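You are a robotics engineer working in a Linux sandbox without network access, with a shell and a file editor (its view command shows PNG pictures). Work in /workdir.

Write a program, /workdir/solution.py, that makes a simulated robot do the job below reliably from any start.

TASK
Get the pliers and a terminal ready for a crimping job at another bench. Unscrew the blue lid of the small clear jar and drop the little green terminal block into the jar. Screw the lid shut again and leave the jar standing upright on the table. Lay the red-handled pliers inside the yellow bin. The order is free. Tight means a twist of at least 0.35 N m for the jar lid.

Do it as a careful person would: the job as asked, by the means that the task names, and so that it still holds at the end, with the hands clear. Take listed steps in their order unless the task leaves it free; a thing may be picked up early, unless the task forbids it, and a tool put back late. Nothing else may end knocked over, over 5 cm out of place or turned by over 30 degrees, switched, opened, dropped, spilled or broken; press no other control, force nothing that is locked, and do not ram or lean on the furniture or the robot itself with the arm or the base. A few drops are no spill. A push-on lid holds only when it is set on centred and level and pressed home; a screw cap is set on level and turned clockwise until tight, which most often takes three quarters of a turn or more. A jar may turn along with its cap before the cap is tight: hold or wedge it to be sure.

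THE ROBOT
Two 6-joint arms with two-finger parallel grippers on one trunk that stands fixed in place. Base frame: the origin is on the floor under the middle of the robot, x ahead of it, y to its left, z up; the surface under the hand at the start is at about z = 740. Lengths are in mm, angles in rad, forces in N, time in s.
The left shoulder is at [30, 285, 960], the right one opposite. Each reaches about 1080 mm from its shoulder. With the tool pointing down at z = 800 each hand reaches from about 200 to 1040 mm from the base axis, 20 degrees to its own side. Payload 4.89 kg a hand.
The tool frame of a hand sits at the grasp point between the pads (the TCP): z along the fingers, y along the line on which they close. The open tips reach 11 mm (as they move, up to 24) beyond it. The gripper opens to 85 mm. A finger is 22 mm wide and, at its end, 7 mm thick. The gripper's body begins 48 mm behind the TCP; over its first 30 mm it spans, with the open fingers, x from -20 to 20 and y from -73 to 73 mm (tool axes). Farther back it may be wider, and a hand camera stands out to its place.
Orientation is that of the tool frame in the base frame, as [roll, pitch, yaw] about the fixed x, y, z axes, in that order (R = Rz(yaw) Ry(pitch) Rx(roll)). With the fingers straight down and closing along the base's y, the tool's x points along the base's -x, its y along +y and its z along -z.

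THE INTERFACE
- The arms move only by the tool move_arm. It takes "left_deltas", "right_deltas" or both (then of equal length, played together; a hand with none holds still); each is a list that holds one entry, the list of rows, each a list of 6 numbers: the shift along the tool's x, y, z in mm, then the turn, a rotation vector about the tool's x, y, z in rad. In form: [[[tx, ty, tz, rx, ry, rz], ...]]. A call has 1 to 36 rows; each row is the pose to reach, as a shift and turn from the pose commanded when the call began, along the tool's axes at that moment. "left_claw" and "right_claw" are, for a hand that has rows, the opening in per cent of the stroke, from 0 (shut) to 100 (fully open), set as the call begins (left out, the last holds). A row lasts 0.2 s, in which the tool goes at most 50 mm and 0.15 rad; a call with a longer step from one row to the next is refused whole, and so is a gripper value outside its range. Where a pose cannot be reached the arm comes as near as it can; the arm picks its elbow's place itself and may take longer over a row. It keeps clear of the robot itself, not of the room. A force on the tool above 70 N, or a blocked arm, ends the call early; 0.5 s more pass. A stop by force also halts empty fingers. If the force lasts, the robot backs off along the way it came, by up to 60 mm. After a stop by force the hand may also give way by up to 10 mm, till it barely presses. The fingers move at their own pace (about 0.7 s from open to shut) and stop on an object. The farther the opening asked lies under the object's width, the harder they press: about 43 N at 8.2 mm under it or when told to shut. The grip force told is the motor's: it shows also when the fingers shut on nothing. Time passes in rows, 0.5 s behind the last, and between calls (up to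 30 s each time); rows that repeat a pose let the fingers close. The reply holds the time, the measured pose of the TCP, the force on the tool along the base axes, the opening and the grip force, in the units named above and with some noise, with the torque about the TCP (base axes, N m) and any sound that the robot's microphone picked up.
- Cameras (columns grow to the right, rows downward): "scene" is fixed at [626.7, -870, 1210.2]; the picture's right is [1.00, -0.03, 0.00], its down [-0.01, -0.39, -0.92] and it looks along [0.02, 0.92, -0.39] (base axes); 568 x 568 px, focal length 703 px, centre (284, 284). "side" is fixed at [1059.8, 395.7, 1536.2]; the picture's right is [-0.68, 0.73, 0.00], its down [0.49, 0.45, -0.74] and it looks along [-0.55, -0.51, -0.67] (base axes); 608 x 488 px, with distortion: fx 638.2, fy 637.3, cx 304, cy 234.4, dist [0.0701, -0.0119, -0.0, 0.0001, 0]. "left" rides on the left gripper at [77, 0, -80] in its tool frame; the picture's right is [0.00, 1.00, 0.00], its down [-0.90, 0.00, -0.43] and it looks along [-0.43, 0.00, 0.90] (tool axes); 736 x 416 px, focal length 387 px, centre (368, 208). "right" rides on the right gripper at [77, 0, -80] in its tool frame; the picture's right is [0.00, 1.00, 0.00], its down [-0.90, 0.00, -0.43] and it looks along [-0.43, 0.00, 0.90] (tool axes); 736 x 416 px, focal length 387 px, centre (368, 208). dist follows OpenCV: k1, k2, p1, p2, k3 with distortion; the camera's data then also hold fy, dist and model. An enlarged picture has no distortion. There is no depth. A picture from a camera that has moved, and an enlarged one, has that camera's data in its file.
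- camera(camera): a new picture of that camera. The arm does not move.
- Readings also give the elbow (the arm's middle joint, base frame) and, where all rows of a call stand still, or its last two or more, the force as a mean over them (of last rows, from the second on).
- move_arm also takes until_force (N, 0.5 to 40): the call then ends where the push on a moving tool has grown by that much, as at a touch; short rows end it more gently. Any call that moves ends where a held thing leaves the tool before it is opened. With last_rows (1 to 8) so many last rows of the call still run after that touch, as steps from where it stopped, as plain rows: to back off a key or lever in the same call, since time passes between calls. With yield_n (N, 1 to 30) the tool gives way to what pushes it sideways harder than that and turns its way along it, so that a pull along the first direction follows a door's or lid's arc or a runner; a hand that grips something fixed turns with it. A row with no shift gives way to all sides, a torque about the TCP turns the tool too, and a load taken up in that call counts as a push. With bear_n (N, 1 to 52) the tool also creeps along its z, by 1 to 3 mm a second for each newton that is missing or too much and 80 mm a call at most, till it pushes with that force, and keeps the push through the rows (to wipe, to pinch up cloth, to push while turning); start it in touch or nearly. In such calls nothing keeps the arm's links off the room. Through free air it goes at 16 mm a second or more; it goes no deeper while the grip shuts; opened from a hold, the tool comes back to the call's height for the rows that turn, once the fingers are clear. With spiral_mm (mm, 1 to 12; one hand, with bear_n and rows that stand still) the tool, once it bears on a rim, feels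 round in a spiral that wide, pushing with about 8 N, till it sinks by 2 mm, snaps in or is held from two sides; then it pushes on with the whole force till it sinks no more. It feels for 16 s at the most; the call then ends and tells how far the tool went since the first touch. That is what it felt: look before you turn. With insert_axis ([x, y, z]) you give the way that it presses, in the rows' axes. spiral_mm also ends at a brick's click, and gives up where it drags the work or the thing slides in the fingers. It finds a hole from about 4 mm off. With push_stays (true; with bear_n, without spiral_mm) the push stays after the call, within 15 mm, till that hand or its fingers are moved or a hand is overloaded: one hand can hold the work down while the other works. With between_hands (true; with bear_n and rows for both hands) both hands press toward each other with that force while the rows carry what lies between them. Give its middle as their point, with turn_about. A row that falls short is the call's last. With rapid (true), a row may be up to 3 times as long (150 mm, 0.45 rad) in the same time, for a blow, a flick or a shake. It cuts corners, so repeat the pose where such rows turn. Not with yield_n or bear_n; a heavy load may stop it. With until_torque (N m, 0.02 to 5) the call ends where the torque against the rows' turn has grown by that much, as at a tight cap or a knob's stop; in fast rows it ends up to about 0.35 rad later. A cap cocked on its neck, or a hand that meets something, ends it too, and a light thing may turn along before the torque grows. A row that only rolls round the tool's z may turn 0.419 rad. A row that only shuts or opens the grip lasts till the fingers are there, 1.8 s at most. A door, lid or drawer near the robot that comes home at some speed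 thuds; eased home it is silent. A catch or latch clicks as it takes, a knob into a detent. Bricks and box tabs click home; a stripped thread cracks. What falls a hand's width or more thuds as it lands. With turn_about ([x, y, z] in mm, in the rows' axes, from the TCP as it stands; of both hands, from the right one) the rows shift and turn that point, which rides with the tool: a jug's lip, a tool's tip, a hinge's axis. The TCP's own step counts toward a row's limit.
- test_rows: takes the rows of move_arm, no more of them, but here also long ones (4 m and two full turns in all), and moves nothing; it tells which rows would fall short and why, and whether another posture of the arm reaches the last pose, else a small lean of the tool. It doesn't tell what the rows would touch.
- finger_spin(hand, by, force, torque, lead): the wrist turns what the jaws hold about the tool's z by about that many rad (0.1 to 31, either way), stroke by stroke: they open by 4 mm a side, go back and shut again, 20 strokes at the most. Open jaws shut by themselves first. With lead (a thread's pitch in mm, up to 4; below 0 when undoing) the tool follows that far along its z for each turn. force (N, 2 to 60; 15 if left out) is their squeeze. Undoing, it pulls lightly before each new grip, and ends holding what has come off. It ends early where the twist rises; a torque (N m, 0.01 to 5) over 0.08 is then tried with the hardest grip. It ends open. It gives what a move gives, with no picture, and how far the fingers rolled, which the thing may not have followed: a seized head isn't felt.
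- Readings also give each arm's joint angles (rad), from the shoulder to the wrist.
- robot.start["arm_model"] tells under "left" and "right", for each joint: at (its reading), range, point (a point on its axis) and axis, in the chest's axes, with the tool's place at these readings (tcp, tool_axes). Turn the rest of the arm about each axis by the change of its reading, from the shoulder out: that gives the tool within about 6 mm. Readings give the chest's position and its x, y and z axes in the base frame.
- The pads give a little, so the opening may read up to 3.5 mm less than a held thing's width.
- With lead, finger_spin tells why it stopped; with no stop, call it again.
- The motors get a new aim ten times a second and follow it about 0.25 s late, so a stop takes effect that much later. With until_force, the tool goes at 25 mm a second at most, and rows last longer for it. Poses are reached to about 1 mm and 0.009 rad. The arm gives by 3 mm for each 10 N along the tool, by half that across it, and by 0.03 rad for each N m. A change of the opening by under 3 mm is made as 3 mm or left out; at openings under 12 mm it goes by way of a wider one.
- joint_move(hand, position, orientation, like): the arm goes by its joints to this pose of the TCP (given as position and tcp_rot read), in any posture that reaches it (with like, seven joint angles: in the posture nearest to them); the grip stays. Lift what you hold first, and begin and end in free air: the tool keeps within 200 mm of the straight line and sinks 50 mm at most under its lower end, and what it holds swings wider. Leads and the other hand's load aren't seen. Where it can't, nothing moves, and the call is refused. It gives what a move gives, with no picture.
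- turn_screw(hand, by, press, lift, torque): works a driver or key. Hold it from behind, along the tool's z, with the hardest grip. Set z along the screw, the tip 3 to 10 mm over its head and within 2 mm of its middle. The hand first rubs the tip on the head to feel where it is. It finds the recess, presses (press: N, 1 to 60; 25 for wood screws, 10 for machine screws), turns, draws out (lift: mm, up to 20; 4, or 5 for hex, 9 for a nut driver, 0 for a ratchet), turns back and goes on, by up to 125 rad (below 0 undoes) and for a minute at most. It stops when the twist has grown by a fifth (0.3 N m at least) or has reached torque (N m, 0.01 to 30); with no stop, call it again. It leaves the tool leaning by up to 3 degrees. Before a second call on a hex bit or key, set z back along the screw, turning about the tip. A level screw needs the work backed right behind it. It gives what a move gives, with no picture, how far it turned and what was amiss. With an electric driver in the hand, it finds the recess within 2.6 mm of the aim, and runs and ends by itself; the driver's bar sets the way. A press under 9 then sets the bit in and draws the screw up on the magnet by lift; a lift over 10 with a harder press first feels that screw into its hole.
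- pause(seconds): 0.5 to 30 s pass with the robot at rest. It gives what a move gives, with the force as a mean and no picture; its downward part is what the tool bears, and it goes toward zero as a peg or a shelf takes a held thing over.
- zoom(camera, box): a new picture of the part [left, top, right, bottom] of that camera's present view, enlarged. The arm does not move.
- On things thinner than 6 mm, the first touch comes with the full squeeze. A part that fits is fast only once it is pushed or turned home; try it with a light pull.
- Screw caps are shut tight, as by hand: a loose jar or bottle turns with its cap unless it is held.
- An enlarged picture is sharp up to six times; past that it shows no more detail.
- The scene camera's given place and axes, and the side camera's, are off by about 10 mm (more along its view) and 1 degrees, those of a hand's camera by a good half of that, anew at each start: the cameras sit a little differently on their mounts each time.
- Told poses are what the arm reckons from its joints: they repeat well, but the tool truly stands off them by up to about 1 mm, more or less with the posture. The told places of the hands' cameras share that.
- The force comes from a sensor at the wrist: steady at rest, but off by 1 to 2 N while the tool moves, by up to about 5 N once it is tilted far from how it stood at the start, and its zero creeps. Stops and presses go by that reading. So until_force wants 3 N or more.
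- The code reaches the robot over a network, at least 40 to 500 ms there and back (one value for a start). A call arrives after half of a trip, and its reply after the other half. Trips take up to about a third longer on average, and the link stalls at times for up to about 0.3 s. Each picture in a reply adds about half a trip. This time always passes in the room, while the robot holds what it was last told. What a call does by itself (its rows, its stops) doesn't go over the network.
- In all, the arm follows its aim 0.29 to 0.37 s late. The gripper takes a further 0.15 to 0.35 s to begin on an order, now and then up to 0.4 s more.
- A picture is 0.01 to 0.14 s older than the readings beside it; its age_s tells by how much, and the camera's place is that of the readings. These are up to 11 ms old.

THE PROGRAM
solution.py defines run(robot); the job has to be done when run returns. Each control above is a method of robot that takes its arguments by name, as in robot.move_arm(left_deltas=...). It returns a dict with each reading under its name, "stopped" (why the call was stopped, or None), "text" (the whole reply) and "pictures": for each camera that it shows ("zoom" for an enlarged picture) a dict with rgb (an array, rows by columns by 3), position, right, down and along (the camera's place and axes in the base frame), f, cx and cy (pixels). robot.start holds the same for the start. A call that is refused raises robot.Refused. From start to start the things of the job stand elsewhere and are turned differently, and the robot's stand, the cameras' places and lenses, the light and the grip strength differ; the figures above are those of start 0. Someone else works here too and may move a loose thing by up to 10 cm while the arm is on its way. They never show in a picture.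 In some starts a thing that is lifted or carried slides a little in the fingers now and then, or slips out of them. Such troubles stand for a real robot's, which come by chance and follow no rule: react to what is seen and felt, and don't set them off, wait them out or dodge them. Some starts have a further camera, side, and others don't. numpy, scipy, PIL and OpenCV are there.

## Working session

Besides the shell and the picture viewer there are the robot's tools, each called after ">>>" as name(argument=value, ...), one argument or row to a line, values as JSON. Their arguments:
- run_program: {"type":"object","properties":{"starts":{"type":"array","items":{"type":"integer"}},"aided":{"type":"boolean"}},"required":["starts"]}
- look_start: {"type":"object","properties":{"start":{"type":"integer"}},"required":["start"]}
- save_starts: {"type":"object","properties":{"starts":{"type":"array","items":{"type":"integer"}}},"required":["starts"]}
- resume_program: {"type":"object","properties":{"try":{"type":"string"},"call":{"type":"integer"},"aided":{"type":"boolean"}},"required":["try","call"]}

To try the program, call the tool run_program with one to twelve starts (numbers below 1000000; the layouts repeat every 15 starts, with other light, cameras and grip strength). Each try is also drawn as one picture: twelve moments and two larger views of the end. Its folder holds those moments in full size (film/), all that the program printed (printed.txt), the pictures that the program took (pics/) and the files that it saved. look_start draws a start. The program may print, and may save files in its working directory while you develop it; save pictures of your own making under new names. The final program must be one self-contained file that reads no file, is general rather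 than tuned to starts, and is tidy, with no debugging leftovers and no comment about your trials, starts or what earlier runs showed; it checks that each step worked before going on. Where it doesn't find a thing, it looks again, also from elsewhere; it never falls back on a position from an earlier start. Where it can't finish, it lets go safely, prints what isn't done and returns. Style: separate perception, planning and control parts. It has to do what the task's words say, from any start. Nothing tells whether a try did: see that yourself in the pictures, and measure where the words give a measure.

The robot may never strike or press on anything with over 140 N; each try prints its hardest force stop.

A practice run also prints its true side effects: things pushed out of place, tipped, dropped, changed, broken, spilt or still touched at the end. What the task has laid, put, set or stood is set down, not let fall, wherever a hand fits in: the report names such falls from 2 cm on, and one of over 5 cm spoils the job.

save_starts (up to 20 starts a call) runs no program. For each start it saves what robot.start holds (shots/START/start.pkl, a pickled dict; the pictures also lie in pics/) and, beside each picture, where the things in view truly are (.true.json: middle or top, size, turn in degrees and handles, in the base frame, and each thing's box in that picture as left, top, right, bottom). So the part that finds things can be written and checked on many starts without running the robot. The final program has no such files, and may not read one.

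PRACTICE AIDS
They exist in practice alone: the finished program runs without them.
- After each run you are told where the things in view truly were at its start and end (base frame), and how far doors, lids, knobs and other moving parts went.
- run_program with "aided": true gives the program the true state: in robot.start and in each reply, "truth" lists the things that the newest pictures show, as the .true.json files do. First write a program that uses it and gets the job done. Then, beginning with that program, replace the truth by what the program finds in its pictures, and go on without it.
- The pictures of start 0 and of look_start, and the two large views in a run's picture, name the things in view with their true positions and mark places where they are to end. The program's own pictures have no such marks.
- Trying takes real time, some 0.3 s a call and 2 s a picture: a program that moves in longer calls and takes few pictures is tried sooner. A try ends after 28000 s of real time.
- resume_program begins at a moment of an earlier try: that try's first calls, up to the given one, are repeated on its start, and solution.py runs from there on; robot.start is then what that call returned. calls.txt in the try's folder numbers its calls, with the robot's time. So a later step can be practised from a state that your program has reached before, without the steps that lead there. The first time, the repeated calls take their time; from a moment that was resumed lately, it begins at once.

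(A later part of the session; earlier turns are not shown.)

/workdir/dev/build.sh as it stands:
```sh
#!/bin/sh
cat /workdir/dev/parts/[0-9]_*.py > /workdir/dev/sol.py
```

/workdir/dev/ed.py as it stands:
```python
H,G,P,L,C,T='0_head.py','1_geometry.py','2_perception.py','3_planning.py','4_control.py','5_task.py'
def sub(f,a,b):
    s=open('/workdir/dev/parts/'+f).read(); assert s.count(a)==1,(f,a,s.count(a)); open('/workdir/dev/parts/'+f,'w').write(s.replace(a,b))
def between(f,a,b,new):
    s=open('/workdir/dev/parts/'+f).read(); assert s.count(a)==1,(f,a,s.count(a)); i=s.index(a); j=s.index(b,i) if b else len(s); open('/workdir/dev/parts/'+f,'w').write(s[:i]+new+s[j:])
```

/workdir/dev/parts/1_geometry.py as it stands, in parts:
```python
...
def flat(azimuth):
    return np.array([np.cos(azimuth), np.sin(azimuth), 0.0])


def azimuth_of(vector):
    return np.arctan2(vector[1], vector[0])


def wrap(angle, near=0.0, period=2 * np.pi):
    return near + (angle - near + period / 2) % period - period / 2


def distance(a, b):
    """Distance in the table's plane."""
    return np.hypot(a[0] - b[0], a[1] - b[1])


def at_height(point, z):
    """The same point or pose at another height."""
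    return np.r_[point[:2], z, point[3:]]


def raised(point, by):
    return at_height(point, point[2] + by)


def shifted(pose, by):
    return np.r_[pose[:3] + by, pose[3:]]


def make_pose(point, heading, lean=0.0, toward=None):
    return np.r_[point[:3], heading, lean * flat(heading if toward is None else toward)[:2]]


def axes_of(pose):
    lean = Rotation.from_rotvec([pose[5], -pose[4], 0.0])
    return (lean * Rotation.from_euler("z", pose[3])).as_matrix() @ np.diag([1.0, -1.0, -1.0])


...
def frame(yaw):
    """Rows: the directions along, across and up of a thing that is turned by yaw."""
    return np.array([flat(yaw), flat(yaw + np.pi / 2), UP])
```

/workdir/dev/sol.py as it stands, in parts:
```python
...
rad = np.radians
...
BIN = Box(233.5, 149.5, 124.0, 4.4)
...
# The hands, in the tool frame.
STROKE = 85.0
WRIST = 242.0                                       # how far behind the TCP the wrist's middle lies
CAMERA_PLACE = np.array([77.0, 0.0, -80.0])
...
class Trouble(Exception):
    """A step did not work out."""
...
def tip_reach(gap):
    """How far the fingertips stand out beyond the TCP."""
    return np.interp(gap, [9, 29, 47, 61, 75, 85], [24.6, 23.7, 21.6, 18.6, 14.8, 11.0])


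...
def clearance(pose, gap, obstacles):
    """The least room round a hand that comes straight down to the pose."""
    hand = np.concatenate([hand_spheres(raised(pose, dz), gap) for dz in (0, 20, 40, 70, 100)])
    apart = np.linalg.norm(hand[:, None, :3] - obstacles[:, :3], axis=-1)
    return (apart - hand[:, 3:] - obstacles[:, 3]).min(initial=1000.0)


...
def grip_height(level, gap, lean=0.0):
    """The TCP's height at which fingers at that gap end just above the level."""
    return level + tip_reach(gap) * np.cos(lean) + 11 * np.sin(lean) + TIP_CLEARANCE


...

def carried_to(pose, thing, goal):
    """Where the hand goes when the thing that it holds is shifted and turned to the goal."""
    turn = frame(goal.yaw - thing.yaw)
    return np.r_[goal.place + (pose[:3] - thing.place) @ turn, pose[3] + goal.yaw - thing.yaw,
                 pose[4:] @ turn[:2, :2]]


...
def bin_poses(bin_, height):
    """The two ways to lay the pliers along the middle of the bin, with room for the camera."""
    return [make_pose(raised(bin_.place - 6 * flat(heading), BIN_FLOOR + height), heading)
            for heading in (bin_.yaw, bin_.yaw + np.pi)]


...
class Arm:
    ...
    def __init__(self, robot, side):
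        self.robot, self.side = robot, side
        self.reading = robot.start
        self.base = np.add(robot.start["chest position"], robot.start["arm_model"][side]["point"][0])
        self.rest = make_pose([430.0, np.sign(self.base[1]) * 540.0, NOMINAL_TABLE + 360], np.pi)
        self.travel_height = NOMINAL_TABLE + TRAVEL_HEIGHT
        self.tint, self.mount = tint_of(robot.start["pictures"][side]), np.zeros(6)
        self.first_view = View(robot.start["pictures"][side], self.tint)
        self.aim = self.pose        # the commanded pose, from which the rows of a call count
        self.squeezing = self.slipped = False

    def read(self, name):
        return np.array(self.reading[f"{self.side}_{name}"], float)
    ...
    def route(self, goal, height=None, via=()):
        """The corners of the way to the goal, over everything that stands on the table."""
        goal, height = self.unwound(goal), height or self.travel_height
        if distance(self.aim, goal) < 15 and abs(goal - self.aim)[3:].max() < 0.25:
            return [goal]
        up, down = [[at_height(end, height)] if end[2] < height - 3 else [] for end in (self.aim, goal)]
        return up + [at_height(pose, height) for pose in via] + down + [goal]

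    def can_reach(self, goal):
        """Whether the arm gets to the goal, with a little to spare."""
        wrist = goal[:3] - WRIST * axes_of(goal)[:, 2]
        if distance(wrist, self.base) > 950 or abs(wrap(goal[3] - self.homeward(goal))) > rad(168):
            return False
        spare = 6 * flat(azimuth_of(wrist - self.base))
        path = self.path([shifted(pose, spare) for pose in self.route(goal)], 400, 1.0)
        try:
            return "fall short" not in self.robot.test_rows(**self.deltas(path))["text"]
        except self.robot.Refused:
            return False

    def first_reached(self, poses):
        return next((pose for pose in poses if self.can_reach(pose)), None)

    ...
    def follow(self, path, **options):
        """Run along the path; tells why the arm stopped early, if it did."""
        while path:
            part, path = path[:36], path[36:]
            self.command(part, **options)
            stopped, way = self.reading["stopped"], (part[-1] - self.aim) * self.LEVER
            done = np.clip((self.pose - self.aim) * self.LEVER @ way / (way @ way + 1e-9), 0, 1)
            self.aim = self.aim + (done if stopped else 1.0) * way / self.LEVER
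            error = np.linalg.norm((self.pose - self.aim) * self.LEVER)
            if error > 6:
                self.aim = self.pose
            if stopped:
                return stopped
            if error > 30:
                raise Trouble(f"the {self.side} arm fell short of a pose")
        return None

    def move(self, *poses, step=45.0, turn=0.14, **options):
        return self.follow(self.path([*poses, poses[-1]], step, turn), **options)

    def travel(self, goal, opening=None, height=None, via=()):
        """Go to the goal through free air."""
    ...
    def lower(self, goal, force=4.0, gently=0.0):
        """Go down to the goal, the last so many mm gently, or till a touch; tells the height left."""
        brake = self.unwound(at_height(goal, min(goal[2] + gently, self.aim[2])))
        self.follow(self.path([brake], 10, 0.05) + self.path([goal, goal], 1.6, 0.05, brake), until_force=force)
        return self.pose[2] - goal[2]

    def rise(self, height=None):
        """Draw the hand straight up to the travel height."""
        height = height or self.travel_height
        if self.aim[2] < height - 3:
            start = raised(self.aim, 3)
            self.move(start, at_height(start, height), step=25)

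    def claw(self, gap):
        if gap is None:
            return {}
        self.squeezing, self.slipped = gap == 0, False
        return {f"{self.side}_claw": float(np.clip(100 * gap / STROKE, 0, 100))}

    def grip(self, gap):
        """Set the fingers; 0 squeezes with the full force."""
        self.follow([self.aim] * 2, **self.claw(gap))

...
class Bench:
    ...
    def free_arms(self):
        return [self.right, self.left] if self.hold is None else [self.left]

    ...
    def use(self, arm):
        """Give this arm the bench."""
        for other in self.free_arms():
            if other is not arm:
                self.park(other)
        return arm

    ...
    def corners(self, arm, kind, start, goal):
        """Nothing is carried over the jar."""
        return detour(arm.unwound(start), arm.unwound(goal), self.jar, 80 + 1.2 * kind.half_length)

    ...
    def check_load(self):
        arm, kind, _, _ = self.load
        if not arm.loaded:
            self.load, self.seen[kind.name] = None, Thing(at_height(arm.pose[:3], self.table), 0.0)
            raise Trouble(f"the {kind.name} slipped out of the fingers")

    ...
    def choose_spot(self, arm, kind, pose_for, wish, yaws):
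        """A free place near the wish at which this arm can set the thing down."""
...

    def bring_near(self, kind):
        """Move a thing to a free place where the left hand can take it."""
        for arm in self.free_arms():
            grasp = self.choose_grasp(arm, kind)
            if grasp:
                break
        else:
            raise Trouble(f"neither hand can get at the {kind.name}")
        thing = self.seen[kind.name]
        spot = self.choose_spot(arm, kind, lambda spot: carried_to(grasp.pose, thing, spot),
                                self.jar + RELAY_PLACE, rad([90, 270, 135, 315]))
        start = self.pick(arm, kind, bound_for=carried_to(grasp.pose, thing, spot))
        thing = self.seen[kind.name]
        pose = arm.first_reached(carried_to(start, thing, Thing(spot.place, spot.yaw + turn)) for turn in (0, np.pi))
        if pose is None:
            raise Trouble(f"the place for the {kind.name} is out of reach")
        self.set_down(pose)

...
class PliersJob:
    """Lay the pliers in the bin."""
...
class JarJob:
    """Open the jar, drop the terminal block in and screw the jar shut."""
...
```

```bash
cd /workdir/dev; python3 - <<'E'
from ed import *
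# reach test with spare in heading, growing after a shortfall
sub(C,'''        self.squeezing = self.slipped = False

    def read''','''        self.caution = 1            # grows each time that the arm falls short of a pose
        self.squeezing = self.slipped = False

    def read''')
between(C,'''        wrist = goal[:3] - WRIST''','''        try:
            return "fall short"''','''        wrist = goal[:3] - WRIST * axes_of(goal)[:, 2]
        twist = wrap(goal[3] - self.homeward(goal))
        if distance(wrist, self.base) > 950 or abs(twist) > rad(168):
            return False
        spare = self.caution * np.r_[6 * flat(azimuth_of(wrist - self.base)), 0.03 * twist, 0, 0]
        path = self.path([pose + spare for pose in self.route(goal)], 400, 1.0)
''')
sub(C,'''            if error > 30:
''','''            if error > 30:
                self.caution = min(self.caution + 0.5, 2)
''')
sub(L,'''def carried_to(''','''def presses(thing, base):
    """Poses that set the lower edge of the shut fingertips on a thing, the camera on the low side."""
    homeward = azimuth_of(base - thing.place)
    for lean, turn in product(rad([18, 30, 42]), sorted(range(-165, 166, 15), key=abs)):
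        pose = make_pose(raised(thing.place, 3), homeward + rad(turn), -lean)
        yield shifted(pose, -axes_of(pose) @ [FINGER_WIDTH / 2, 0, tip_reach(0)])


def carried_to(''')
sub(L,'''11 * np.sin(lean)''','''FINGER_WIDTH / 2 * np.sin(lean)''')
sub(H,'''STROKE = 85.0
''','''STROKE, FINGER_WIDTH = 85.0, 22.0
''')
sub(T,'''    def bring_near(self, kind):
        """Move a thing to a free place where the left hand can take it."""
''','''    def drag_clear(self, kind):
        """Set a fingertip on a thing that has no room round it for a grasp, and draw it away."""
        thing, obstacles = self.seen[kind.name], self.obstacles()
        for arm in self.free_arms():
            roomy = (pose for pose in presses(thing, arm.base) if clearance(pose, 0, obstacles) > 5)
            pose = self.use(arm).first_reached(roomy)
            if pose is not None:
                break
        else:
            raise Trouble(f"neither hand can get at the {kind.name}")
        spot = self.choose_spot(arm, kind, lambda spot: carried_to(pose, thing, spot), thing.place, [thing.yaw])
        arm.travel(at_height(pose, arm.travel_height), 0)
        arm.lower(pose, force=5, gently=22)
        arm.move(shifted(arm.aim, spot.place - thing.place), step=6, until_force=15)
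        arm.rise()
        arm.grip(STROKE)
        self.seen[kind.name] = spot

    def bring_near(self, kind):
        """Move a thing to a free place where the left hand can take it."""
''')
sub(T,'''        else:
            raise Trouble(f"neither hand can get at the {kind.name}")
        thing = self.seen[kind.name]
        spot = self.choose_spot(arm, kind, lambda spot: carried_to(grasp.pose''','''        else:
            self.drag_clear(kind)
            return
        thing = self.seen[kind.name]
        spot = self.choose_spot(arm, kind, lambda spot: carried_to(grasp.pose''')
E
./build.sh
cat > fault.py <<'E'
import numpy as np
def install(sol,robot,pr):
    rng=np.random.default_rng(int(robot.start['pictures']['right']['rgb'][:20].sum()))
    D=rng.uniform(-30,75); state={}
    def jar(self): self.to_fill=False
    sol.JarJob.step=jar
    p=sol.persist
    def persist(bench,step,*a,**k):
        k['patience']=min(k.get('patience',6),4) if k.get('patience')!=3 else 0
        return p(bench,step,*a,**k)
    sol.persist=persist
    lu=sol.PliersJob.line_up
    def line_up(self,arm,height):
        b=self.bench
        if not state:
            state[1]=1
            bin_=b.seen['bin']
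            pose=sol.at_height(arm.first_reached(sol.bin_poses(bin_,height)),arm.travel_height)
            path=arm.path(arm.route(pose,arm.travel_height,b.corners(arm,sol.PLIERS,arm.aim,pose)),5,0.05)
            def sd(p):
                q=abs((p[:3]-bin_.place)@sol.frame(bin_.yaw)[:2].T)-[sol.BIN.length/2,sol.BIN.width/2]
                return np.linalg.norm(np.maximum(q,0))+min(q.max(),0)
            i=next(i for i,p in enumerate(path) if sd(p)<D)
            arm.move(*path[:i:20],path[i])
            pr(f'FAULT drop at {D:.0f} from the wall')
            arm.move(*path[i::9][1:3] or [pose],**arm.claw(85)); arm.squeezing=arm.slipped=True
            b.check_load()
        return lu(self,arm,height)
    sol.PliersJob.line_up=line_up
E
python3 -c "import sol"
```

```text
(no output)
```

>>> run_program(
  starts=[1000,1001,1002,1003,1004,1005,1006,1007,1008,1009,1010,1011],
  aided=true,
)

```text
start 1000: the program ran to its end; ended at 383 s after 194 calls; force stops 0; side effects: none; picture: runs/020_start1000/film.png
truly, at the start (base frame, mm): parts jar middle [650.0, 50.0, 775.0], turned -90.0 degrees; terminal block middle [826.0, -20.0, 745.0], turned 0.0 degrees; pliers middle [820.0, -172.0, 748.0], turned -77.0 degrees; parts bin middle [536.0, 370.0, 802.0], turned -170.0 degrees; jar lid middle [650.0, 50.0, 807.0], turned -90.0 degrees; stripboard middle [725.0, -195.0, 748.0], turned -84.0 degrees; claw boom middle [836.0, 288.0, 826.0], turned to -0.0 degrees (shut -25.0, open 50.0); claw turntable middle [841.0, 335.0, 815.0], turned to -0.0 degrees (shut -75.0, open 75.0)
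truly, at the end (base frame, mm): parts jar middle [650.0, 50.0, 775.0], turned -90.0 degrees; terminal block middle [826.0, -20.0, 745.0], turned 0.0 degrees; pliers middle [531.0, 360.0, 752.0], turned 99.0 degrees; parts bin middle [536.0, 370.0, 802.0], turned -170.0 degrees
truly, parts that move: claw boom turns from -25 (shut) to 50 (open) degrees: -0 at the start, -0 to -0 on the way, -0 at the end; claw turntable turns from -75 (shut) to 75 (open) degrees: -0 at the start, -0 to -0 on the way, -0 at the end; claw finger turns from 0 (shut) to 35 (open) degrees: 17.5 at the start, 17.5 to 17.5 on the way, 17.5 at the end; claw thumb turns from 0 (shut) to 35 (open) degrees: 17.5 at the start, 17.5 to 17.5 on the way, 17.5 at the end; claw wrist turns from -75 (shut) to 75 (open) degrees: 0 at the start, 0 to 0 on the way, 0 at the end; tester slider slides from 0 (shut) to 10 (open) mm: -0 at the start, -0 to -0 on the way, -0 at the end
Trouble: the grip missed the pliers.
FAULT drop at 31 from the wall
Trouble: the pliers slipped out of the fingers.
Done: the pliers lie in the bin.
NOT DONE: the terminal block is in the jar.
Done: the lid is screwed tight.
Done: the jar stands upright.

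start 1001: the program ran to its end; ended at 298 s after 177 calls; force stops 0; side effects: pliers was let fall 5 cm into its place; picture: runs/020_start1001/film.png
truly, at the start (base frame, mm): parts jar middle [650.0, -50.0, 775.0], turned -90.0 degrees; terminal block middle [701.0, -148.0, 745.0], turned -87.0 degrees; pliers middle [807.0, -316.0, 748.0], turned -94.0 degrees; parts bin middle [569.0, 300.0, 802.0], turned -134.0 degrees; jar lid middle [650.0, -50.0, 807.0], turned -90.0 degrees; claw boom middle [836.0, 188.0, 826.0], turned to -0.0 degrees (shut -25.0, open 50.0); claw turntable middle [841.0, 235.0, 815.0], turned to -0.0 degrees (shut -75.0, open 75.0); claw finger middle [825.0, 96.0, 828.0], turned to 17.5 degrees (shut 0.0, open 35.0); claw wrist middle [839.0, 135.0, 815.0], turned to 0.0 degrees (shut -75.0, open 75.0); claw thumb middle [865.0, 96.0, 828.0], turned to 17.5 degrees (shut 0.0, open 35.0); stripboard middle [725.0, -295.0, 748.0], turned -84.0 degrees; servo claw rig middle [845.0, 235.0, 765.0], turned -90.0 degrees; servo lead rig plug middle [866.0, 287.0, 762.0], turned -90.0 degrees
truly, at the end (base frame, mm): parts jar middle [650.0, -50.0, 775.0], turned -90.0 degrees; terminal block middle [701.0, -148.0, 745.0], turned -87.0 degrees; pliers middle [563.0, 208.0, 867.0], turned 146.0 degrees; parts bin middle [569.0, 300.0, 802.0], turned -134.0 degrees
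truly, parts that move: claw boom turns from -25 (shut) to 50 (open) degrees: -0 at the start, -0 to -0 on the way, -0 at the end; claw turntable turns from -75 (shut) to 75 (open) degrees: -0 at the start, -0 to -0 on the way, -0 at the end; claw finger turns from 0 (shut) to 35 (open) degrees: 17.5 at the start, 17.5 to 17.5 on the way, 17.5 at the end; claw wrist turns from -75 (shut) to 75 (open) degrees: 0 at the start, 0 to 0 on the way, 0 at the end; claw thumb turns from 0 (shut) to 35 (open) degrees: 17.5 at the start, 17.5 to 17.5 on the way, 17.5 at the end; claw knob turns from -150 (shut) to 150 (open) degrees: 0 at the start, 0 to 0 on the way, 0 at the end; tilt knob turns from -150 (shut) to 150 (open) degrees: -50 at the start, -50 to -50 on the way, -50 at the end; roll knob turns from -150 (shut) to 150 (open) degrees: -0 at the start, -0 to -0 on the way, -0 at the end
FAULT drop at 23 from the wall
Trouble: the pliers slipped out of the fingers.
Trouble: no picture shows the pliers.
NOT DONE: the pliers lie in the bin.
NOT DONE: the terminal block is in the jar.
Done: the lid is screwed tight.
Done: the jar stands upright.

start 1002: the program ran to its end; ended at 173 s after 90 calls; force stops 0; side effects: pliers was dropped, not set down; pliers was let fall 15 cm into its place; picture: runs/020_start1002/film.png
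truly, at the start (base frame, mm): parts jar middle [650.0, -50.0, 775.0], turned -90.0 degrees; terminal block middle [828.0, -172.0, 745.0], turned 123.0 degrees; pliers middle [642.0, -222.0, 748.0], turned 91.0 degrees; parts bin middle [572.0, 322.0, 802.0], turned 55.0 degrees; jar lid middle [650.0, -50.0, 807.0], turned -90.0 degrees; stripboard middle [725.0, -295.0, 748.0], turned -84.0 degrees
truly, at the end (base frame, mm): parts jar middle [650.0, -50.0, 775.0], turned -90.0 degrees; terminal block middle [828.0, -172.0, 745.0], turned 123.0 degrees; pliers middle [582.0, 296.0, 752.0], turned 141.0 degrees; parts bin middle [572.0, 322.0, 802.0], turned 55.0 degrees
truly, parts that move: claw finger turns from 0 (shut) to 35 (open) degrees: 17.5 at the start, 17.5 to 17.5 on the way, 17.5 at the end; claw thumb turns from 0 (shut) to 35 (open) degrees: 17.5 at the start, 17.5 to 17.5 on the way, 17.5 at the end; claw wrist turns from -75 (shut) to 75 (open) degrees: 0 at the start, 0 to 0 on the way, 0 at the end; claw boom turns from -25 (shut) to 50 (open) degrees: -0 at the start, -0 to -0 on the way, -0 at the end; claw turntable turns from -75 (shut) to 75 (open) degrees: -0 at the start, -0 to -0 on the way, -0 at the end
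FAULT drop at 5 from the wall
Trouble: the pliers slipped out of the fingers.
Done: the pliers lie in the bin.
NOT DONE: the terminal block is in the jar.
Done: the lid is screwed tight.
Done: the jar stands upright.

start 1003: the program ran to its end; ended at 174 s after 108 calls; force stops 0; side effects: pliers was dropped, not set down; pliers was let fall 12 cm into its place; picture: runs/020_start1003/film.png
truly, at the start (base frame, mm): parts jar middle [700.0, 50.0, 775.0], turned -90.0 degrees; terminal block middle [876.0, -135.0, 745.0], turned -54.0 degrees; pliers middle [674.0, -210.0, 748.0], turned 116.0 degrees; parts bin middle [619.0, 275.0, 802.0], turned -45.0 degrees; jar lid middle [700.0, 50.0, 807.0], turned -90.0 degrees
truly, at the end (base frame, mm): parts jar middle [700.0, 50.0, 775.0], turned -90.0 degrees; terminal block middle [876.0, -135.0, 745.0], turned -54.0 degrees; pliers middle [556.0, 227.0, 793.0], turned 23.0 degrees; parts bin middle [618.0, 275.0, 802.0], turned -45.0 degrees
truly, parts that move: claw finger turns from 0 (shut) to 35 (open) degrees: 17.5 at the start, 17.5 to 17.5 on the way, 17.5 at the end; claw thumb turns from 0 (shut) to 35 (open) degrees: 17.5 at the start, 17.5 to 17.5 on the way, 17.5 at the end; claw wrist turns from -75 (shut) to 75 (open) degrees: 0 at the start, 0 to 0 on the way, 0 at the end; claw boom turns from -25 (shut) to 50 (open) degrees: -0 at the start, -0 to -0 on the way, -0 at the end; claw turntable turns from -75 (shut) to 75 (open) degrees: -0 at the start, -0 to -0 on the way, -0 at the end
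FAULT drop at 17 from the wall
Trouble: the pliers slipped out of the fingers.
Trouble: neither hand can get at the pliers.
Trouble: neither hand can get at the pliers.
Trouble: neither hand can get at the pliers.
NOT DONE: the pliers lie in the bin.
NOT DONE: the terminal block is in the jar.
Done: the lid is screwed tight.
Done: the jar stands upright.

start 1004: the program ran to its end; ended at 359 s after 194 calls; force stops 0; side effects: none; picture: runs/020_start1004/film.png
truly, at the start (base frame, mm): parts jar middle [600.0, 50.0, 775.0], turned -90.0 degrees; terminal block middle [771.0, -15.0, 745.0], turned 179.0 degrees; pliers middle [653.0, -329.0, 748.0], turned -170.0 degrees; parts bin middle [471.0, 516.0, 802.0], turned 122.0 degrees; claw turntable middle [791.0, 335.0, 815.0], turned to -0.0 degrees (shut -75.0, open 75.0); jar lid middle [600.0, 50.0, 807.0], turned -90.0 degrees; claw boom middle [786.0, 288.0, 826.0], turned to -0.0 degrees (shut -25.0, open 50.0); stripboard middle [675.0, -195.0, 748.0], turned -84.0 degrees; claw knob middle [733.0, 644.0, 769.0], turned to 0.0 degrees (shut -150.0, open 150.0); tilt knob middle [714.0, 669.0, 769.0], turned to -50.0 degrees (shut -150.0, open 150.0); roll knob middle [694.0, 694.0, 769.0], turned to -0.0 degrees (shut -150.0, open 150.0); servo lead rig plug middle [816.0, 387.0, 762.0], turned -90.0 degrees; pan knob middle [674.0, 719.0, 769.0], turned to 0.0 degrees (shut -150.0, open 150.0); knob board middle [722.0, 687.0, 760.0], turned -52.0 degrees; servo claw rig middle [795.0, 335.0, 765.0], turned -90.0 degrees; claw wrist middle [789.0, 235.0, 815.0], turned to 0.0 degrees (shut -75.0, open 75.0)
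truly, at the end (base frame, mm): parts jar middle [600.0, 50.0, 775.0], turned -90.0 degrees; terminal block middle [771.0, -15.0, 745.0], turned 179.0 degrees; pliers middle [483.0, 515.0, 752.0], turned -148.0 degrees; parts bin middle [471.0, 516.0, 802.0], turned 122.0 degrees; tester slider middle [711.0, -457.0, 764.0], slid to -0.0 (shut 0.0, open 10.0); pan knob middle [674.0, 719.0, 769.0], turned to 0.0 degrees (shut -150.0, open 150.0)
truly, parts that move: claw turntable turns from -75 (shut) to 75 (open) degrees: -0 at the start, -0 to -0 on the way, -0 at the end; claw boom turns from -25 (shut) to 50 (open) degrees: -0 at the start, -0 to -0 on the way, -0 at the end; claw knob turns from -150 (shut) to 150 (open) degrees: 0 at the start, 0 to 0 on the way, 0 at the end; tilt knob turns from -150 (shut) to 150 (open) degrees: -50 at the start, -50 to -50 on the way, -50 at the end; roll knob turns from -150 (shut) to 150 (open) degrees: -0 at the start, -0 to -0 on the way, -0 at the end; pan knob turns from -150 (shut) to 150 (open) degrees: 0 at the start, 0 to 0 on the way, 0 at the end; claw wrist turns from -75 (shut) to 75 (open) degrees: 0 at the start, 0 to 0 on the way, 0 at the end; claw finger turns from 0 (shut) to 35 (open) degrees: 17.5 at the start, 17.5 to 17.5 on the way, 17.5 at the end
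Trouble: the fingers met something on their way down to the pliers.
Trouble: the fingers met something on their way down to the pliers.
FAULT drop at 47 from the wall
Trouble: the pliers slipped out of the fingers.
Done: the pliers lie in the bin.
NOT DONE: the terminal block is in the jar.
Done: the lid is screwed tight.
Done: the jar stands upright.

start 1005: the program ran to its end; ended at 346 s after 192 calls; force stops 0; side effects: parts jar was pushed out of place; picture: runs/020_start1005/film.png
truly, at the start (base frame, mm): parts jar middle [650.0, 0.0, 775.0], turned -90.0 degrees; terminal block middle [755.0, -163.0, 745.0], turned 156.0 degrees; pliers middle [807.0, -266.0, 748.0], turned -94.0 degrees; parts bin middle [607.0, 185.0, 802.0], turned 95.0 degrees; stripboard middle [725.0, -245.0, 748.0], turned -84.0 degrees; jar lid middle [650.0, 0.0, 807.0], turned -90.0 degrees; cell tester middle [745.0, -475.0, 755.0], turned -90.0 degrees; tester slider middle [761.0, -507.0, 764.0], slid to -0.0 (shut 0.0, open 10.0); flux pen middle [835.0, -456.0, 746.0], turned -97.0 degrees; claw finger middle [825.0, 146.0, 828.0], turned to 17.5 degrees (shut 0.0, open 35.0); claw boom middle [836.0, 238.0, 826.0], turned to -0.0 degrees (shut -25.0, open 50.0); soldering iron middle [910.0, -395.0, 770.0], turned -90.0 degrees; iron rest middle [910.0, -379.0, 763.0], turned -90.0 degrees
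truly, at the end (base frame, mm): parts jar middle [698.0, -138.0, 775.0], turned -124.0 degrees; terminal block middle [755.0, -163.0, 745.0], turned 156.0 degrees; pliers middle [618.0, 179.0, 752.0], turned -176.0 degrees; parts bin middle [607.0, 186.0, 802.0], turned 95.0 degrees
truly, parts that move: tester slider slides from 0 (shut) to 10 (open) mm: -0 at the start, -0 to -0 on the way, -0 at the end; claw finger turns from 0 (shut) to 35 (open) degrees: 17.5 at the start, 17.5 to 17.5 on the way, 17.5 at the end; claw boom turns from -25 (shut) to 50 (open) degrees: -0 at the start, -0 to -0 on the way, -0 at the end; claw thumb turns from 0 (shut) to 35 (open) degrees: 17.5 at the start, 17.5 to 17.5 on the way, 17.5 at the end; claw wrist turns from -75 (shut) to 75 (open) degrees: 0 at the start, 0 to 0 on the way, 0 at the end; claw turntable turns from -75 (shut) to 75 (open) degrees: -0 at the start, -0 to -0 on the way, -0 at the end
FAULT drop at 43 from the wall
Trouble: the pliers slipped out of the fingers.
Trouble: the left hand cannot get at the pliers.
Trouble: the fingers met something on their way down to the pliers.
Done: the pliers lie in the bin.
NOT DONE: the terminal block is in the jar.
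Done: the lid is screwed tight.
Done: the jar stands upright.

start 1006: the program ran to its end; ended at 218 s after 140 calls; force stops 0; side effects: pliers was dropped, not set down; pliers was let fall 13 cm into its place; picture: runs/020_start1006/film.png
truly, at the start (base frame, mm): parts jar middle [650.0, 0.0, 775.0], turned -90.0 degrees; terminal block middle [717.0, -20.0, 745.0], turned 107.0 degrees; pliers middle [803.0, -170.0, 748.0], turned -88.0 degrees; parts bin middle [634.0, 219.0, 802.0], turned 22.0 degrees; claw boom middle [836.0, 238.0, 826.0], turned to -0.0 degrees (shut -25.0, open 50.0); claw finger middle [825.0, 146.0, 828.0], turned to 17.5 degrees (shut 0.0, open 35.0); claw turntable middle [841.0, 285.0, 815.0], turned to -0.0 degrees (shut -75.0, open 75.0); jar lid middle [650.0, 0.0, 807.0], turned -90.0 degrees; claw wrist middle [839.0, 185.0, 815.0], turned to 0.0 degrees (shut -75.0, open 75.0); claw thumb middle [865.0, 146.0, 828.0], turned to 17.5 degrees (shut 0.0, open 35.0)
truly, at the end (base frame, mm): parts jar middle [650.0, 0.0, 775.0], turned -90.0 degrees; terminal block middle [717.0, -20.0, 745.0], turned 107.0 degrees; pliers middle [648.0, 151.0, 789.0], turned -73.0 degrees; parts bin middle [633.0, 219.0, 802.0], turned 21.0 degrees
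truly, parts that move: claw boom turns from -25 (shut) to 50 (open) degrees: -0 at the start, -0 to -0 on the way, -0 at the end; claw finger turns from 0 (shut) to 35 (open) degrees: 17.5 at the start, 17.5 to 17.5 on the way, 17.5 at the end; claw turntable turns from -75 (shut) to 75 (open) degrees: -0 at the start, -0 to -0 on the way, -0 at the end; claw wrist turns from -75 (shut) to 75 (open) degrees: 0 at the start, 0 to 0 on the way, 0 at the end; claw thumb turns from 0 (shut) to 35 (open) degrees: 17.5 at the start, 17.5 to 17.5 on the way, 17.5 at the end
Trouble: the pliers slipped out of the fingers.
FAULT drop at 6 from the wall
Trouble: the pliers slipped out of the fingers.
Trouble: neither hand can get at the pliers.
Trouble: neither hand can get at the pliers.
NOT DONE: the pliers lie in the bin.
NOT DONE: the terminal block is in the jar.
Done: the lid is screwed tight.
Done: the jar stands upright.

start 1007: the program ran to its end; ended at 294 s after 147 calls; force stops 0; side effects: none; picture: runs/020_start1007/film.png
truly, at the start (base frame, mm): parts jar middle [650.0, 0.0, 775.0], turned -90.0 degrees; terminal block middle [776.0, -152.0, 745.0], turned -15.0 degrees; pliers middle [763.0, -333.0, 748.0], turned 172.0 degrees; parts bin middle [580.0, 191.0, 802.0], turned -174.0 degrees; claw boom middle [836.0, 238.0, 826.0], turned to -0.0 degrees (shut -25.0, open 50.0); jar lid middle [650.0, 0.0, 807.0], turned -90.0 degrees; claw finger middle [825.0, 146.0, 828.0], turned to 17.5 degrees (shut 0.0, open 35.0); claw turntable middle [841.0, 285.0, 815.0], turned to -0.0 degrees (shut -75.0, open 75.0); claw wrist middle [839.0, 185.0, 815.0], turned to 0.0 degrees (shut -75.0, open 75.0); claw thumb middle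 [865.0, 146.0, 828.0], turned to 17.5 degrees (shut 0.0, open 35.0); stripboard middle [725.0, -245.0, 748.0], turned -84.0 degrees
truly, at the end (base frame, mm): parts jar middle [650.0, 0.0, 775.0], turned -90.0 degrees; terminal block middle [776.0, -152.0, 745.0], turned -15.0 degrees; pliers middle [586.0, 196.0, 752.0], turned 93.0 degrees; parts bin middle [580.0, 206.0, 802.0], turned -177.0 degrees
truly, parts that move: claw boom turns from -25 (shut) to 50 (open) degrees: -0 at the start, -0 to -0 on the way, -0 at the end; claw finger turns from 0 (shut) to 35 (open) degrees: 17.5 at the start, 17.5 to 17.5 on the way, 17.5 at the end; claw turntable turns from -75 (shut) to 75 (open) degrees: -0 at the start, -0 to -0 on the way, -0 at the end; claw wrist turns from -75 (shut) to 75 (open) degrees: 0 at the start, 0 to 0 on the way, 0 at the end; claw thumb turns from 0 (shut) to 35 (open) degrees: 17.5 at the start, 17.5 to 17.5 on the way, 17.5 at the end; tester slider slides from 0 (shut) to 10 (open) mm: -0 at the start, -0 to -0 on the way, -0 at the end; heater switch turns from -12 (shut) to 12 (open) degrees: -12 at the start, -12 to -12 on the way, -12 at the end
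FAULT drop at 44 from the wall
Trouble: the pliers slipped out of the fingers.
Done: the pliers lie in the bin.
NOT DONE: the terminal block is in the jar.
Done: the lid is screwed tight.
Done: the jar stands upright.

start 1008: the program ran to its end; ended at 222 s after 137 calls; force stops 0; side effects: none; picture: runs/020_start1008/film.png
truly, at the start (base frame, mm): parts jar middle [600.0, 50.0, 775.0], turned -90.0 degrees; terminal block middle [695.0, 3.0, 745.0], turned 52.0 degrees; pliers middle [775.0, -197.0, 748.0], turned -89.0 degrees; parts bin middle [505.0, 264.0, 802.0], turned -58.0 degrees; claw turntable middle [791.0, 335.0, 815.0], turned to -0.0 degrees (shut -75.0, open 75.0); claw boom middle [786.0, 288.0, 826.0], turned to -0.0 degrees (shut -25.0, open 50.0); claw wrist middle [789.0, 235.0, 815.0], turned to 0.0 degrees (shut -75.0, open 75.0); claw finger middle [775.0, 196.0, 828.0], turned to 17.5 degrees (shut 0.0, open 35.0); servo lead rig plug middle [816.0, 387.0, 762.0], turned -90.0 degrees; servo claw rig middle [795.0, 335.0, 765.0], turned -90.0 degrees; claw thumb middle [815.0, 196.0, 828.0], turned to 17.5 degrees (shut 0.0, open 35.0); claw knob middle [733.0, 644.0, 769.0], turned to 0.0 degrees (shut -150.0, open 150.0); tilt knob middle [714.0, 669.0, 769.0], turned to -50.0 degrees (shut -150.0, open 150.0); jar lid middle [600.0, 50.0, 807.0], turned -90.0 degrees; stripboard middle [675.0, -195.0, 748.0], turned -84.0 degrees
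truly, at the end (base frame, mm): parts jar middle [615.0, 30.0, 775.0], turned -97.0 degrees; terminal block middle [695.0, 3.0, 745.0], turned 52.0 degrees; pliers middle [513.0, 259.0, 752.0], turned -148.0 degrees; parts bin middle [505.0, 264.0, 802.0], turned -58.0 degrees; tester slider middle [711.0, -457.0, 764.0], slid to -0.0 (shut 0.0, open 10.0)
truly, parts that move: claw turntable turns from -75 (shut) to 75 (open) degrees: -0 at the start, -0 to -0 on the way, -0 at the end; claw boom turns from -25 (shut) to 50 (open) degrees: -0 at the start, -0 to -0 on the way, -0 at the end; claw wrist turns from -75 (shut) to 75 (open) degrees: 0 at the start, 0 to 0 on the way, 0 at the end; claw finger turns from 0 (shut) to 35 (open) degrees: 17.5 at the start, 17.5 to 17.5 on the way, 17.5 at the end; claw thumb turns from 0 (shut) to 35 (open) degrees: 17.5 at the start, 17.5 to 17.5 on the way, 17.5 at the end; claw knob turns from -150 (shut) to 150 (open) degrees: 0 at the start, 0 to 0 on the way, 0 at the end; tilt knob turns from -150 (shut) to 150 (open) degrees: -50 at the start, -50 to -50 on the way, -50 at the end; pan knob turns from -150 (shut) to 150 (open) degrees: 0 at the start, 0 to 0 on the way, 0 at the end
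FAULT drop at 68 from the wall
Trouble: the pliers slipped out of the fingers.
Done: the pliers lie in the bin.
NOT DONE: the terminal block is in the jar.
Done: the lid is screwed tight.
Done: the jar stands upright.

start 1009: the program ran to its end; ended at 196 s after 125 calls; force stops 0; side effects: pliers was dropped, not set down; pliers was let fall 16 cm into its place; picture: runs/020_start1009/film.png
truly, at the start (base frame, mm): parts jar middle [650.0, 50.0, 775.0], turned -90.0 degrees; terminal block middle [802.0, -74.0, 745.0], turned -71.0 degrees; pliers middle [702.0, -296.0, 748.0], turned 169.0 degrees; parts bin middle [617.0, 271.0, 802.0], turned -59.0 degrees; jar lid middle [650.0, 50.0, 807.0], turned -90.0 degrees; claw finger middle [825.0, 196.0, 828.0], turned to 17.5 degrees (shut 0.0, open 35.0); claw boom middle [836.0, 288.0, 826.0], turned to -0.0 degrees (shut -25.0, open 50.0); claw wrist middle [839.0, 235.0, 815.0], turned to 0.0 degrees (shut -75.0, open 75.0); claw turntable middle [841.0, 335.0, 815.0], turned to -0.0 degrees (shut -75.0, open 75.0); claw thumb middle [865.0, 196.0, 828.0], turned to 17.5 degrees (shut 0.0, open 35.0); stripboard middle [725.0, -195.0, 748.0], turned -84.0 degrees; servo claw rig middle [845.0, 335.0, 765.0], turned -90.0 degrees
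truly, at the end (base frame, mm): parts jar middle [650.0, 50.0, 775.0], turned -90.0 degrees; terminal block middle [802.0, -74.0, 745.0], turned -71.0 degrees; pliers middle [579.0, 198.0, 752.0], turned -144.0 degrees; parts bin middle [618.0, 271.0, 802.0], turned -59.0 degrees
truly, parts that move: claw finger turns from 0 (shut) to 35 (open) degrees: 17.5 at the start, 17.5 to 17.5 on the way, 17.5 at the end; claw boom turns from -25 (shut) to 50 (open) degrees: -0 at the start, -0 to -0 on the way, -0 at the end; claw wrist turns from -75 (shut) to 75 (open) degrees: 0 at the start, 0 to 0 on the way, 0 at the end; claw turntable turns from -75 (shut) to 75 (open) degrees: -0 at the start, -0 to -0 on the way, -0 at the end; claw thumb turns from 0 (shut) to 35 (open) degrees: 17.5 at the start, 17.5 to 17.5 on the way, 17.5 at the end; tester slider slides from 0 (shut) to 10 (open) mm: -0 at the start, -0 to -0 on the way, -0 at the end; heater switch turns from -12 (shut) to 12 (open) degrees: -12 at the start, -12 to -12 on the way, -12 at the end
Trouble: the pliers slipped out of the fingers.
FAULT drop at 31 from the wall
Trouble: the pliers slipped out of the fingers.
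Trouble: neither hand can get at the pliers.
Trouble: neither hand can get at the pliers.
NOT DONE: the pliers lie in the bin.
NOT DONE: the terminal block is in the jar.
Done: the lid is screwed tight.
Done: the jar stands upright.

start 1010: the program ran to its end; ended at 302 s after 180 calls; force stops 0; side effects: pliers on the floor; pliers was dropped, not set down; picture: runs/020_start1010/film.png
truly, at the start (base frame, mm): parts jar middle [650.0, 50.0, 775.0], turned -90.0 degrees; terminal block middle [715.0, -95.0, 745.0], turned -172.0 degrees; pliers middle [807.0, -215.0, 748.0], turned -94.0 degrees; parts bin middle [515.0, 339.0, 802.0], turned -108.0 degrees; claw boom middle [836.0, 288.0, 826.0], turned to -0.0 degrees (shut -25.0, open 50.0); claw turntable middle [841.0, 335.0, 815.0], turned to -0.0 degrees (shut -75.0, open 75.0); claw finger middle [825.0, 196.0, 828.0], turned to 17.5 degrees (shut 0.0, open 35.0); claw wrist middle [839.0, 235.0, 815.0], turned to 0.0 degrees (shut -75.0, open 75.0); claw thumb middle [865.0, 196.0, 828.0], turned to 17.5 degrees (shut 0.0, open 35.0); servo claw rig middle [845.0, 335.0, 765.0], turned -90.0 degrees; servo lead rig plug middle [866.0, 387.0, 762.0], turned -90.0 degrees; jar lid middle [650.0, 50.0, 807.0], turned -90.0 degrees
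truly, at the end (base frame, mm): parts jar middle [650.0, 50.0, 775.0], turned -90.0 degrees; terminal block middle [715.0, -95.0, 745.0], turned -172.0 degrees; pliers middle [225.0, 151.0, 8.0], turned -87.0 degrees; parts bin middle [515.0, 340.0, 802.0], turned -108.0 degrees
truly, parts that move: claw boom turns from -25 (shut) to 50 (open) degrees: -0 at the start, -0 to -0 on the way, -0 at the end; claw turntable turns from -75 (shut) to 75 (open) degrees: -0 at the start, -0 to -0 on the way, -0 at the end; claw finger turns from 0 (shut) to 35 (open) degrees: 17.5 at the start, 17.5 to 17.5 on the way, 17.5 at the end; claw wrist turns from -75 (shut) to 75 (open) degrees: 0 at the start, 0 to 0 on the way, 0 at the end; claw thumb turns from 0 (shut) to 35 (open) degrees: 17.5 at the start, 17.5 to 17.5 on the way, 17.5 at the end; tester slider slides from 0 (shut) to 10 (open) mm: -0 at the start, -0 to -0 on the way, -0 at the end; roll knob turns from -150 (shut) to 150 (open) degrees: -0 at the start, -0 to -0 on the way, -0 at the end; pan knob turns from -150 (shut) to 150 (open) degrees: 0 at the start, 0 to 0 on the way, 0 at the end
FAULT drop at 65 from the wall
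Trouble: the pliers slipped out of the fingers.
Trouble: no picture shows the pliers.
NOT DONE: the pliers lie in the bin.
NOT DONE: the terminal block is in the jar.
Done: the lid is screwed tight.
Done: the jar stands upright.

start 1011: the program ran to its end; ended at 323 s after 175 calls; force stops 0; side effects: pliers was dropped, not set down; pliers was let fall 10 cm into its place; picture: runs/020_start1011/film.png
truly, at the start (base frame, mm): parts jar middle [700.0, 0.0, 775.0], turned -90.0 degrees; terminal block middle [856.0, -88.0, 745.0], turned -62.0 degrees; pliers middle [865.0, -168.0, 748.0], turned -176.0 degrees; parts bin middle [667.0, 190.0, 802.0], turned -74.0 degrees
truly, at the end (base frame, mm): parts jar middle [700.0, 0.0, 775.0], turned -90.0 degrees; terminal block middle [856.0, -88.0, 745.0], turned -62.0 degrees; pliers middle [606.0, 109.0, 820.0], turned -143.0 degrees; parts bin middle [670.0, 191.0, 802.0], turned -73.0 degrees
truly, parts that move: claw finger turns from 0 (shut) to 35 (open) degrees: 17.5 at the start, 17.5 to 17.5 on the way, 17.5 at the end; claw thumb turns from 0 (shut) to 35 (open) degrees: 17.5 at the start, 17.5 to 17.5 on the way, 17.5 at the end; claw wrist turns from -75 (shut) to 75 (open) degrees: 0 at the start, 0 to 0 on the way, 0 at the end; claw boom turns from -25 (shut) to 50 (open) degrees: -0 at the start, -0 to -0 on the way, -0 at the end; claw turntable turns from -75 (shut) to 75 (open) degrees: -0 at the start, -0 to -0 on the way, -0 at the end; tester slider slides from 0 (shut) to 10 (open) mm: -0 at the start, -0 to -0 on the way, -0 at the end; tilt knob turns from -150 (shut) to 150 (open) degrees: -50 at the start, -50 to -50 on the way, -50 at the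 end; roll knob turns from -150 (shut) to 150 (open) degrees: -0 at the start, -0 to -0 on the way, -0 at the end
FAULT drop at 44 from the wall
Trouble: the pliers slipped out of the fingers.
Trouble: no picture shows the pliers.
NOT DONE: the pliers lie in the bin.
NOT DONE: the terminal block is in the jar.
Done: the lid is screwed tight.
Done: the jar stands upright.
```

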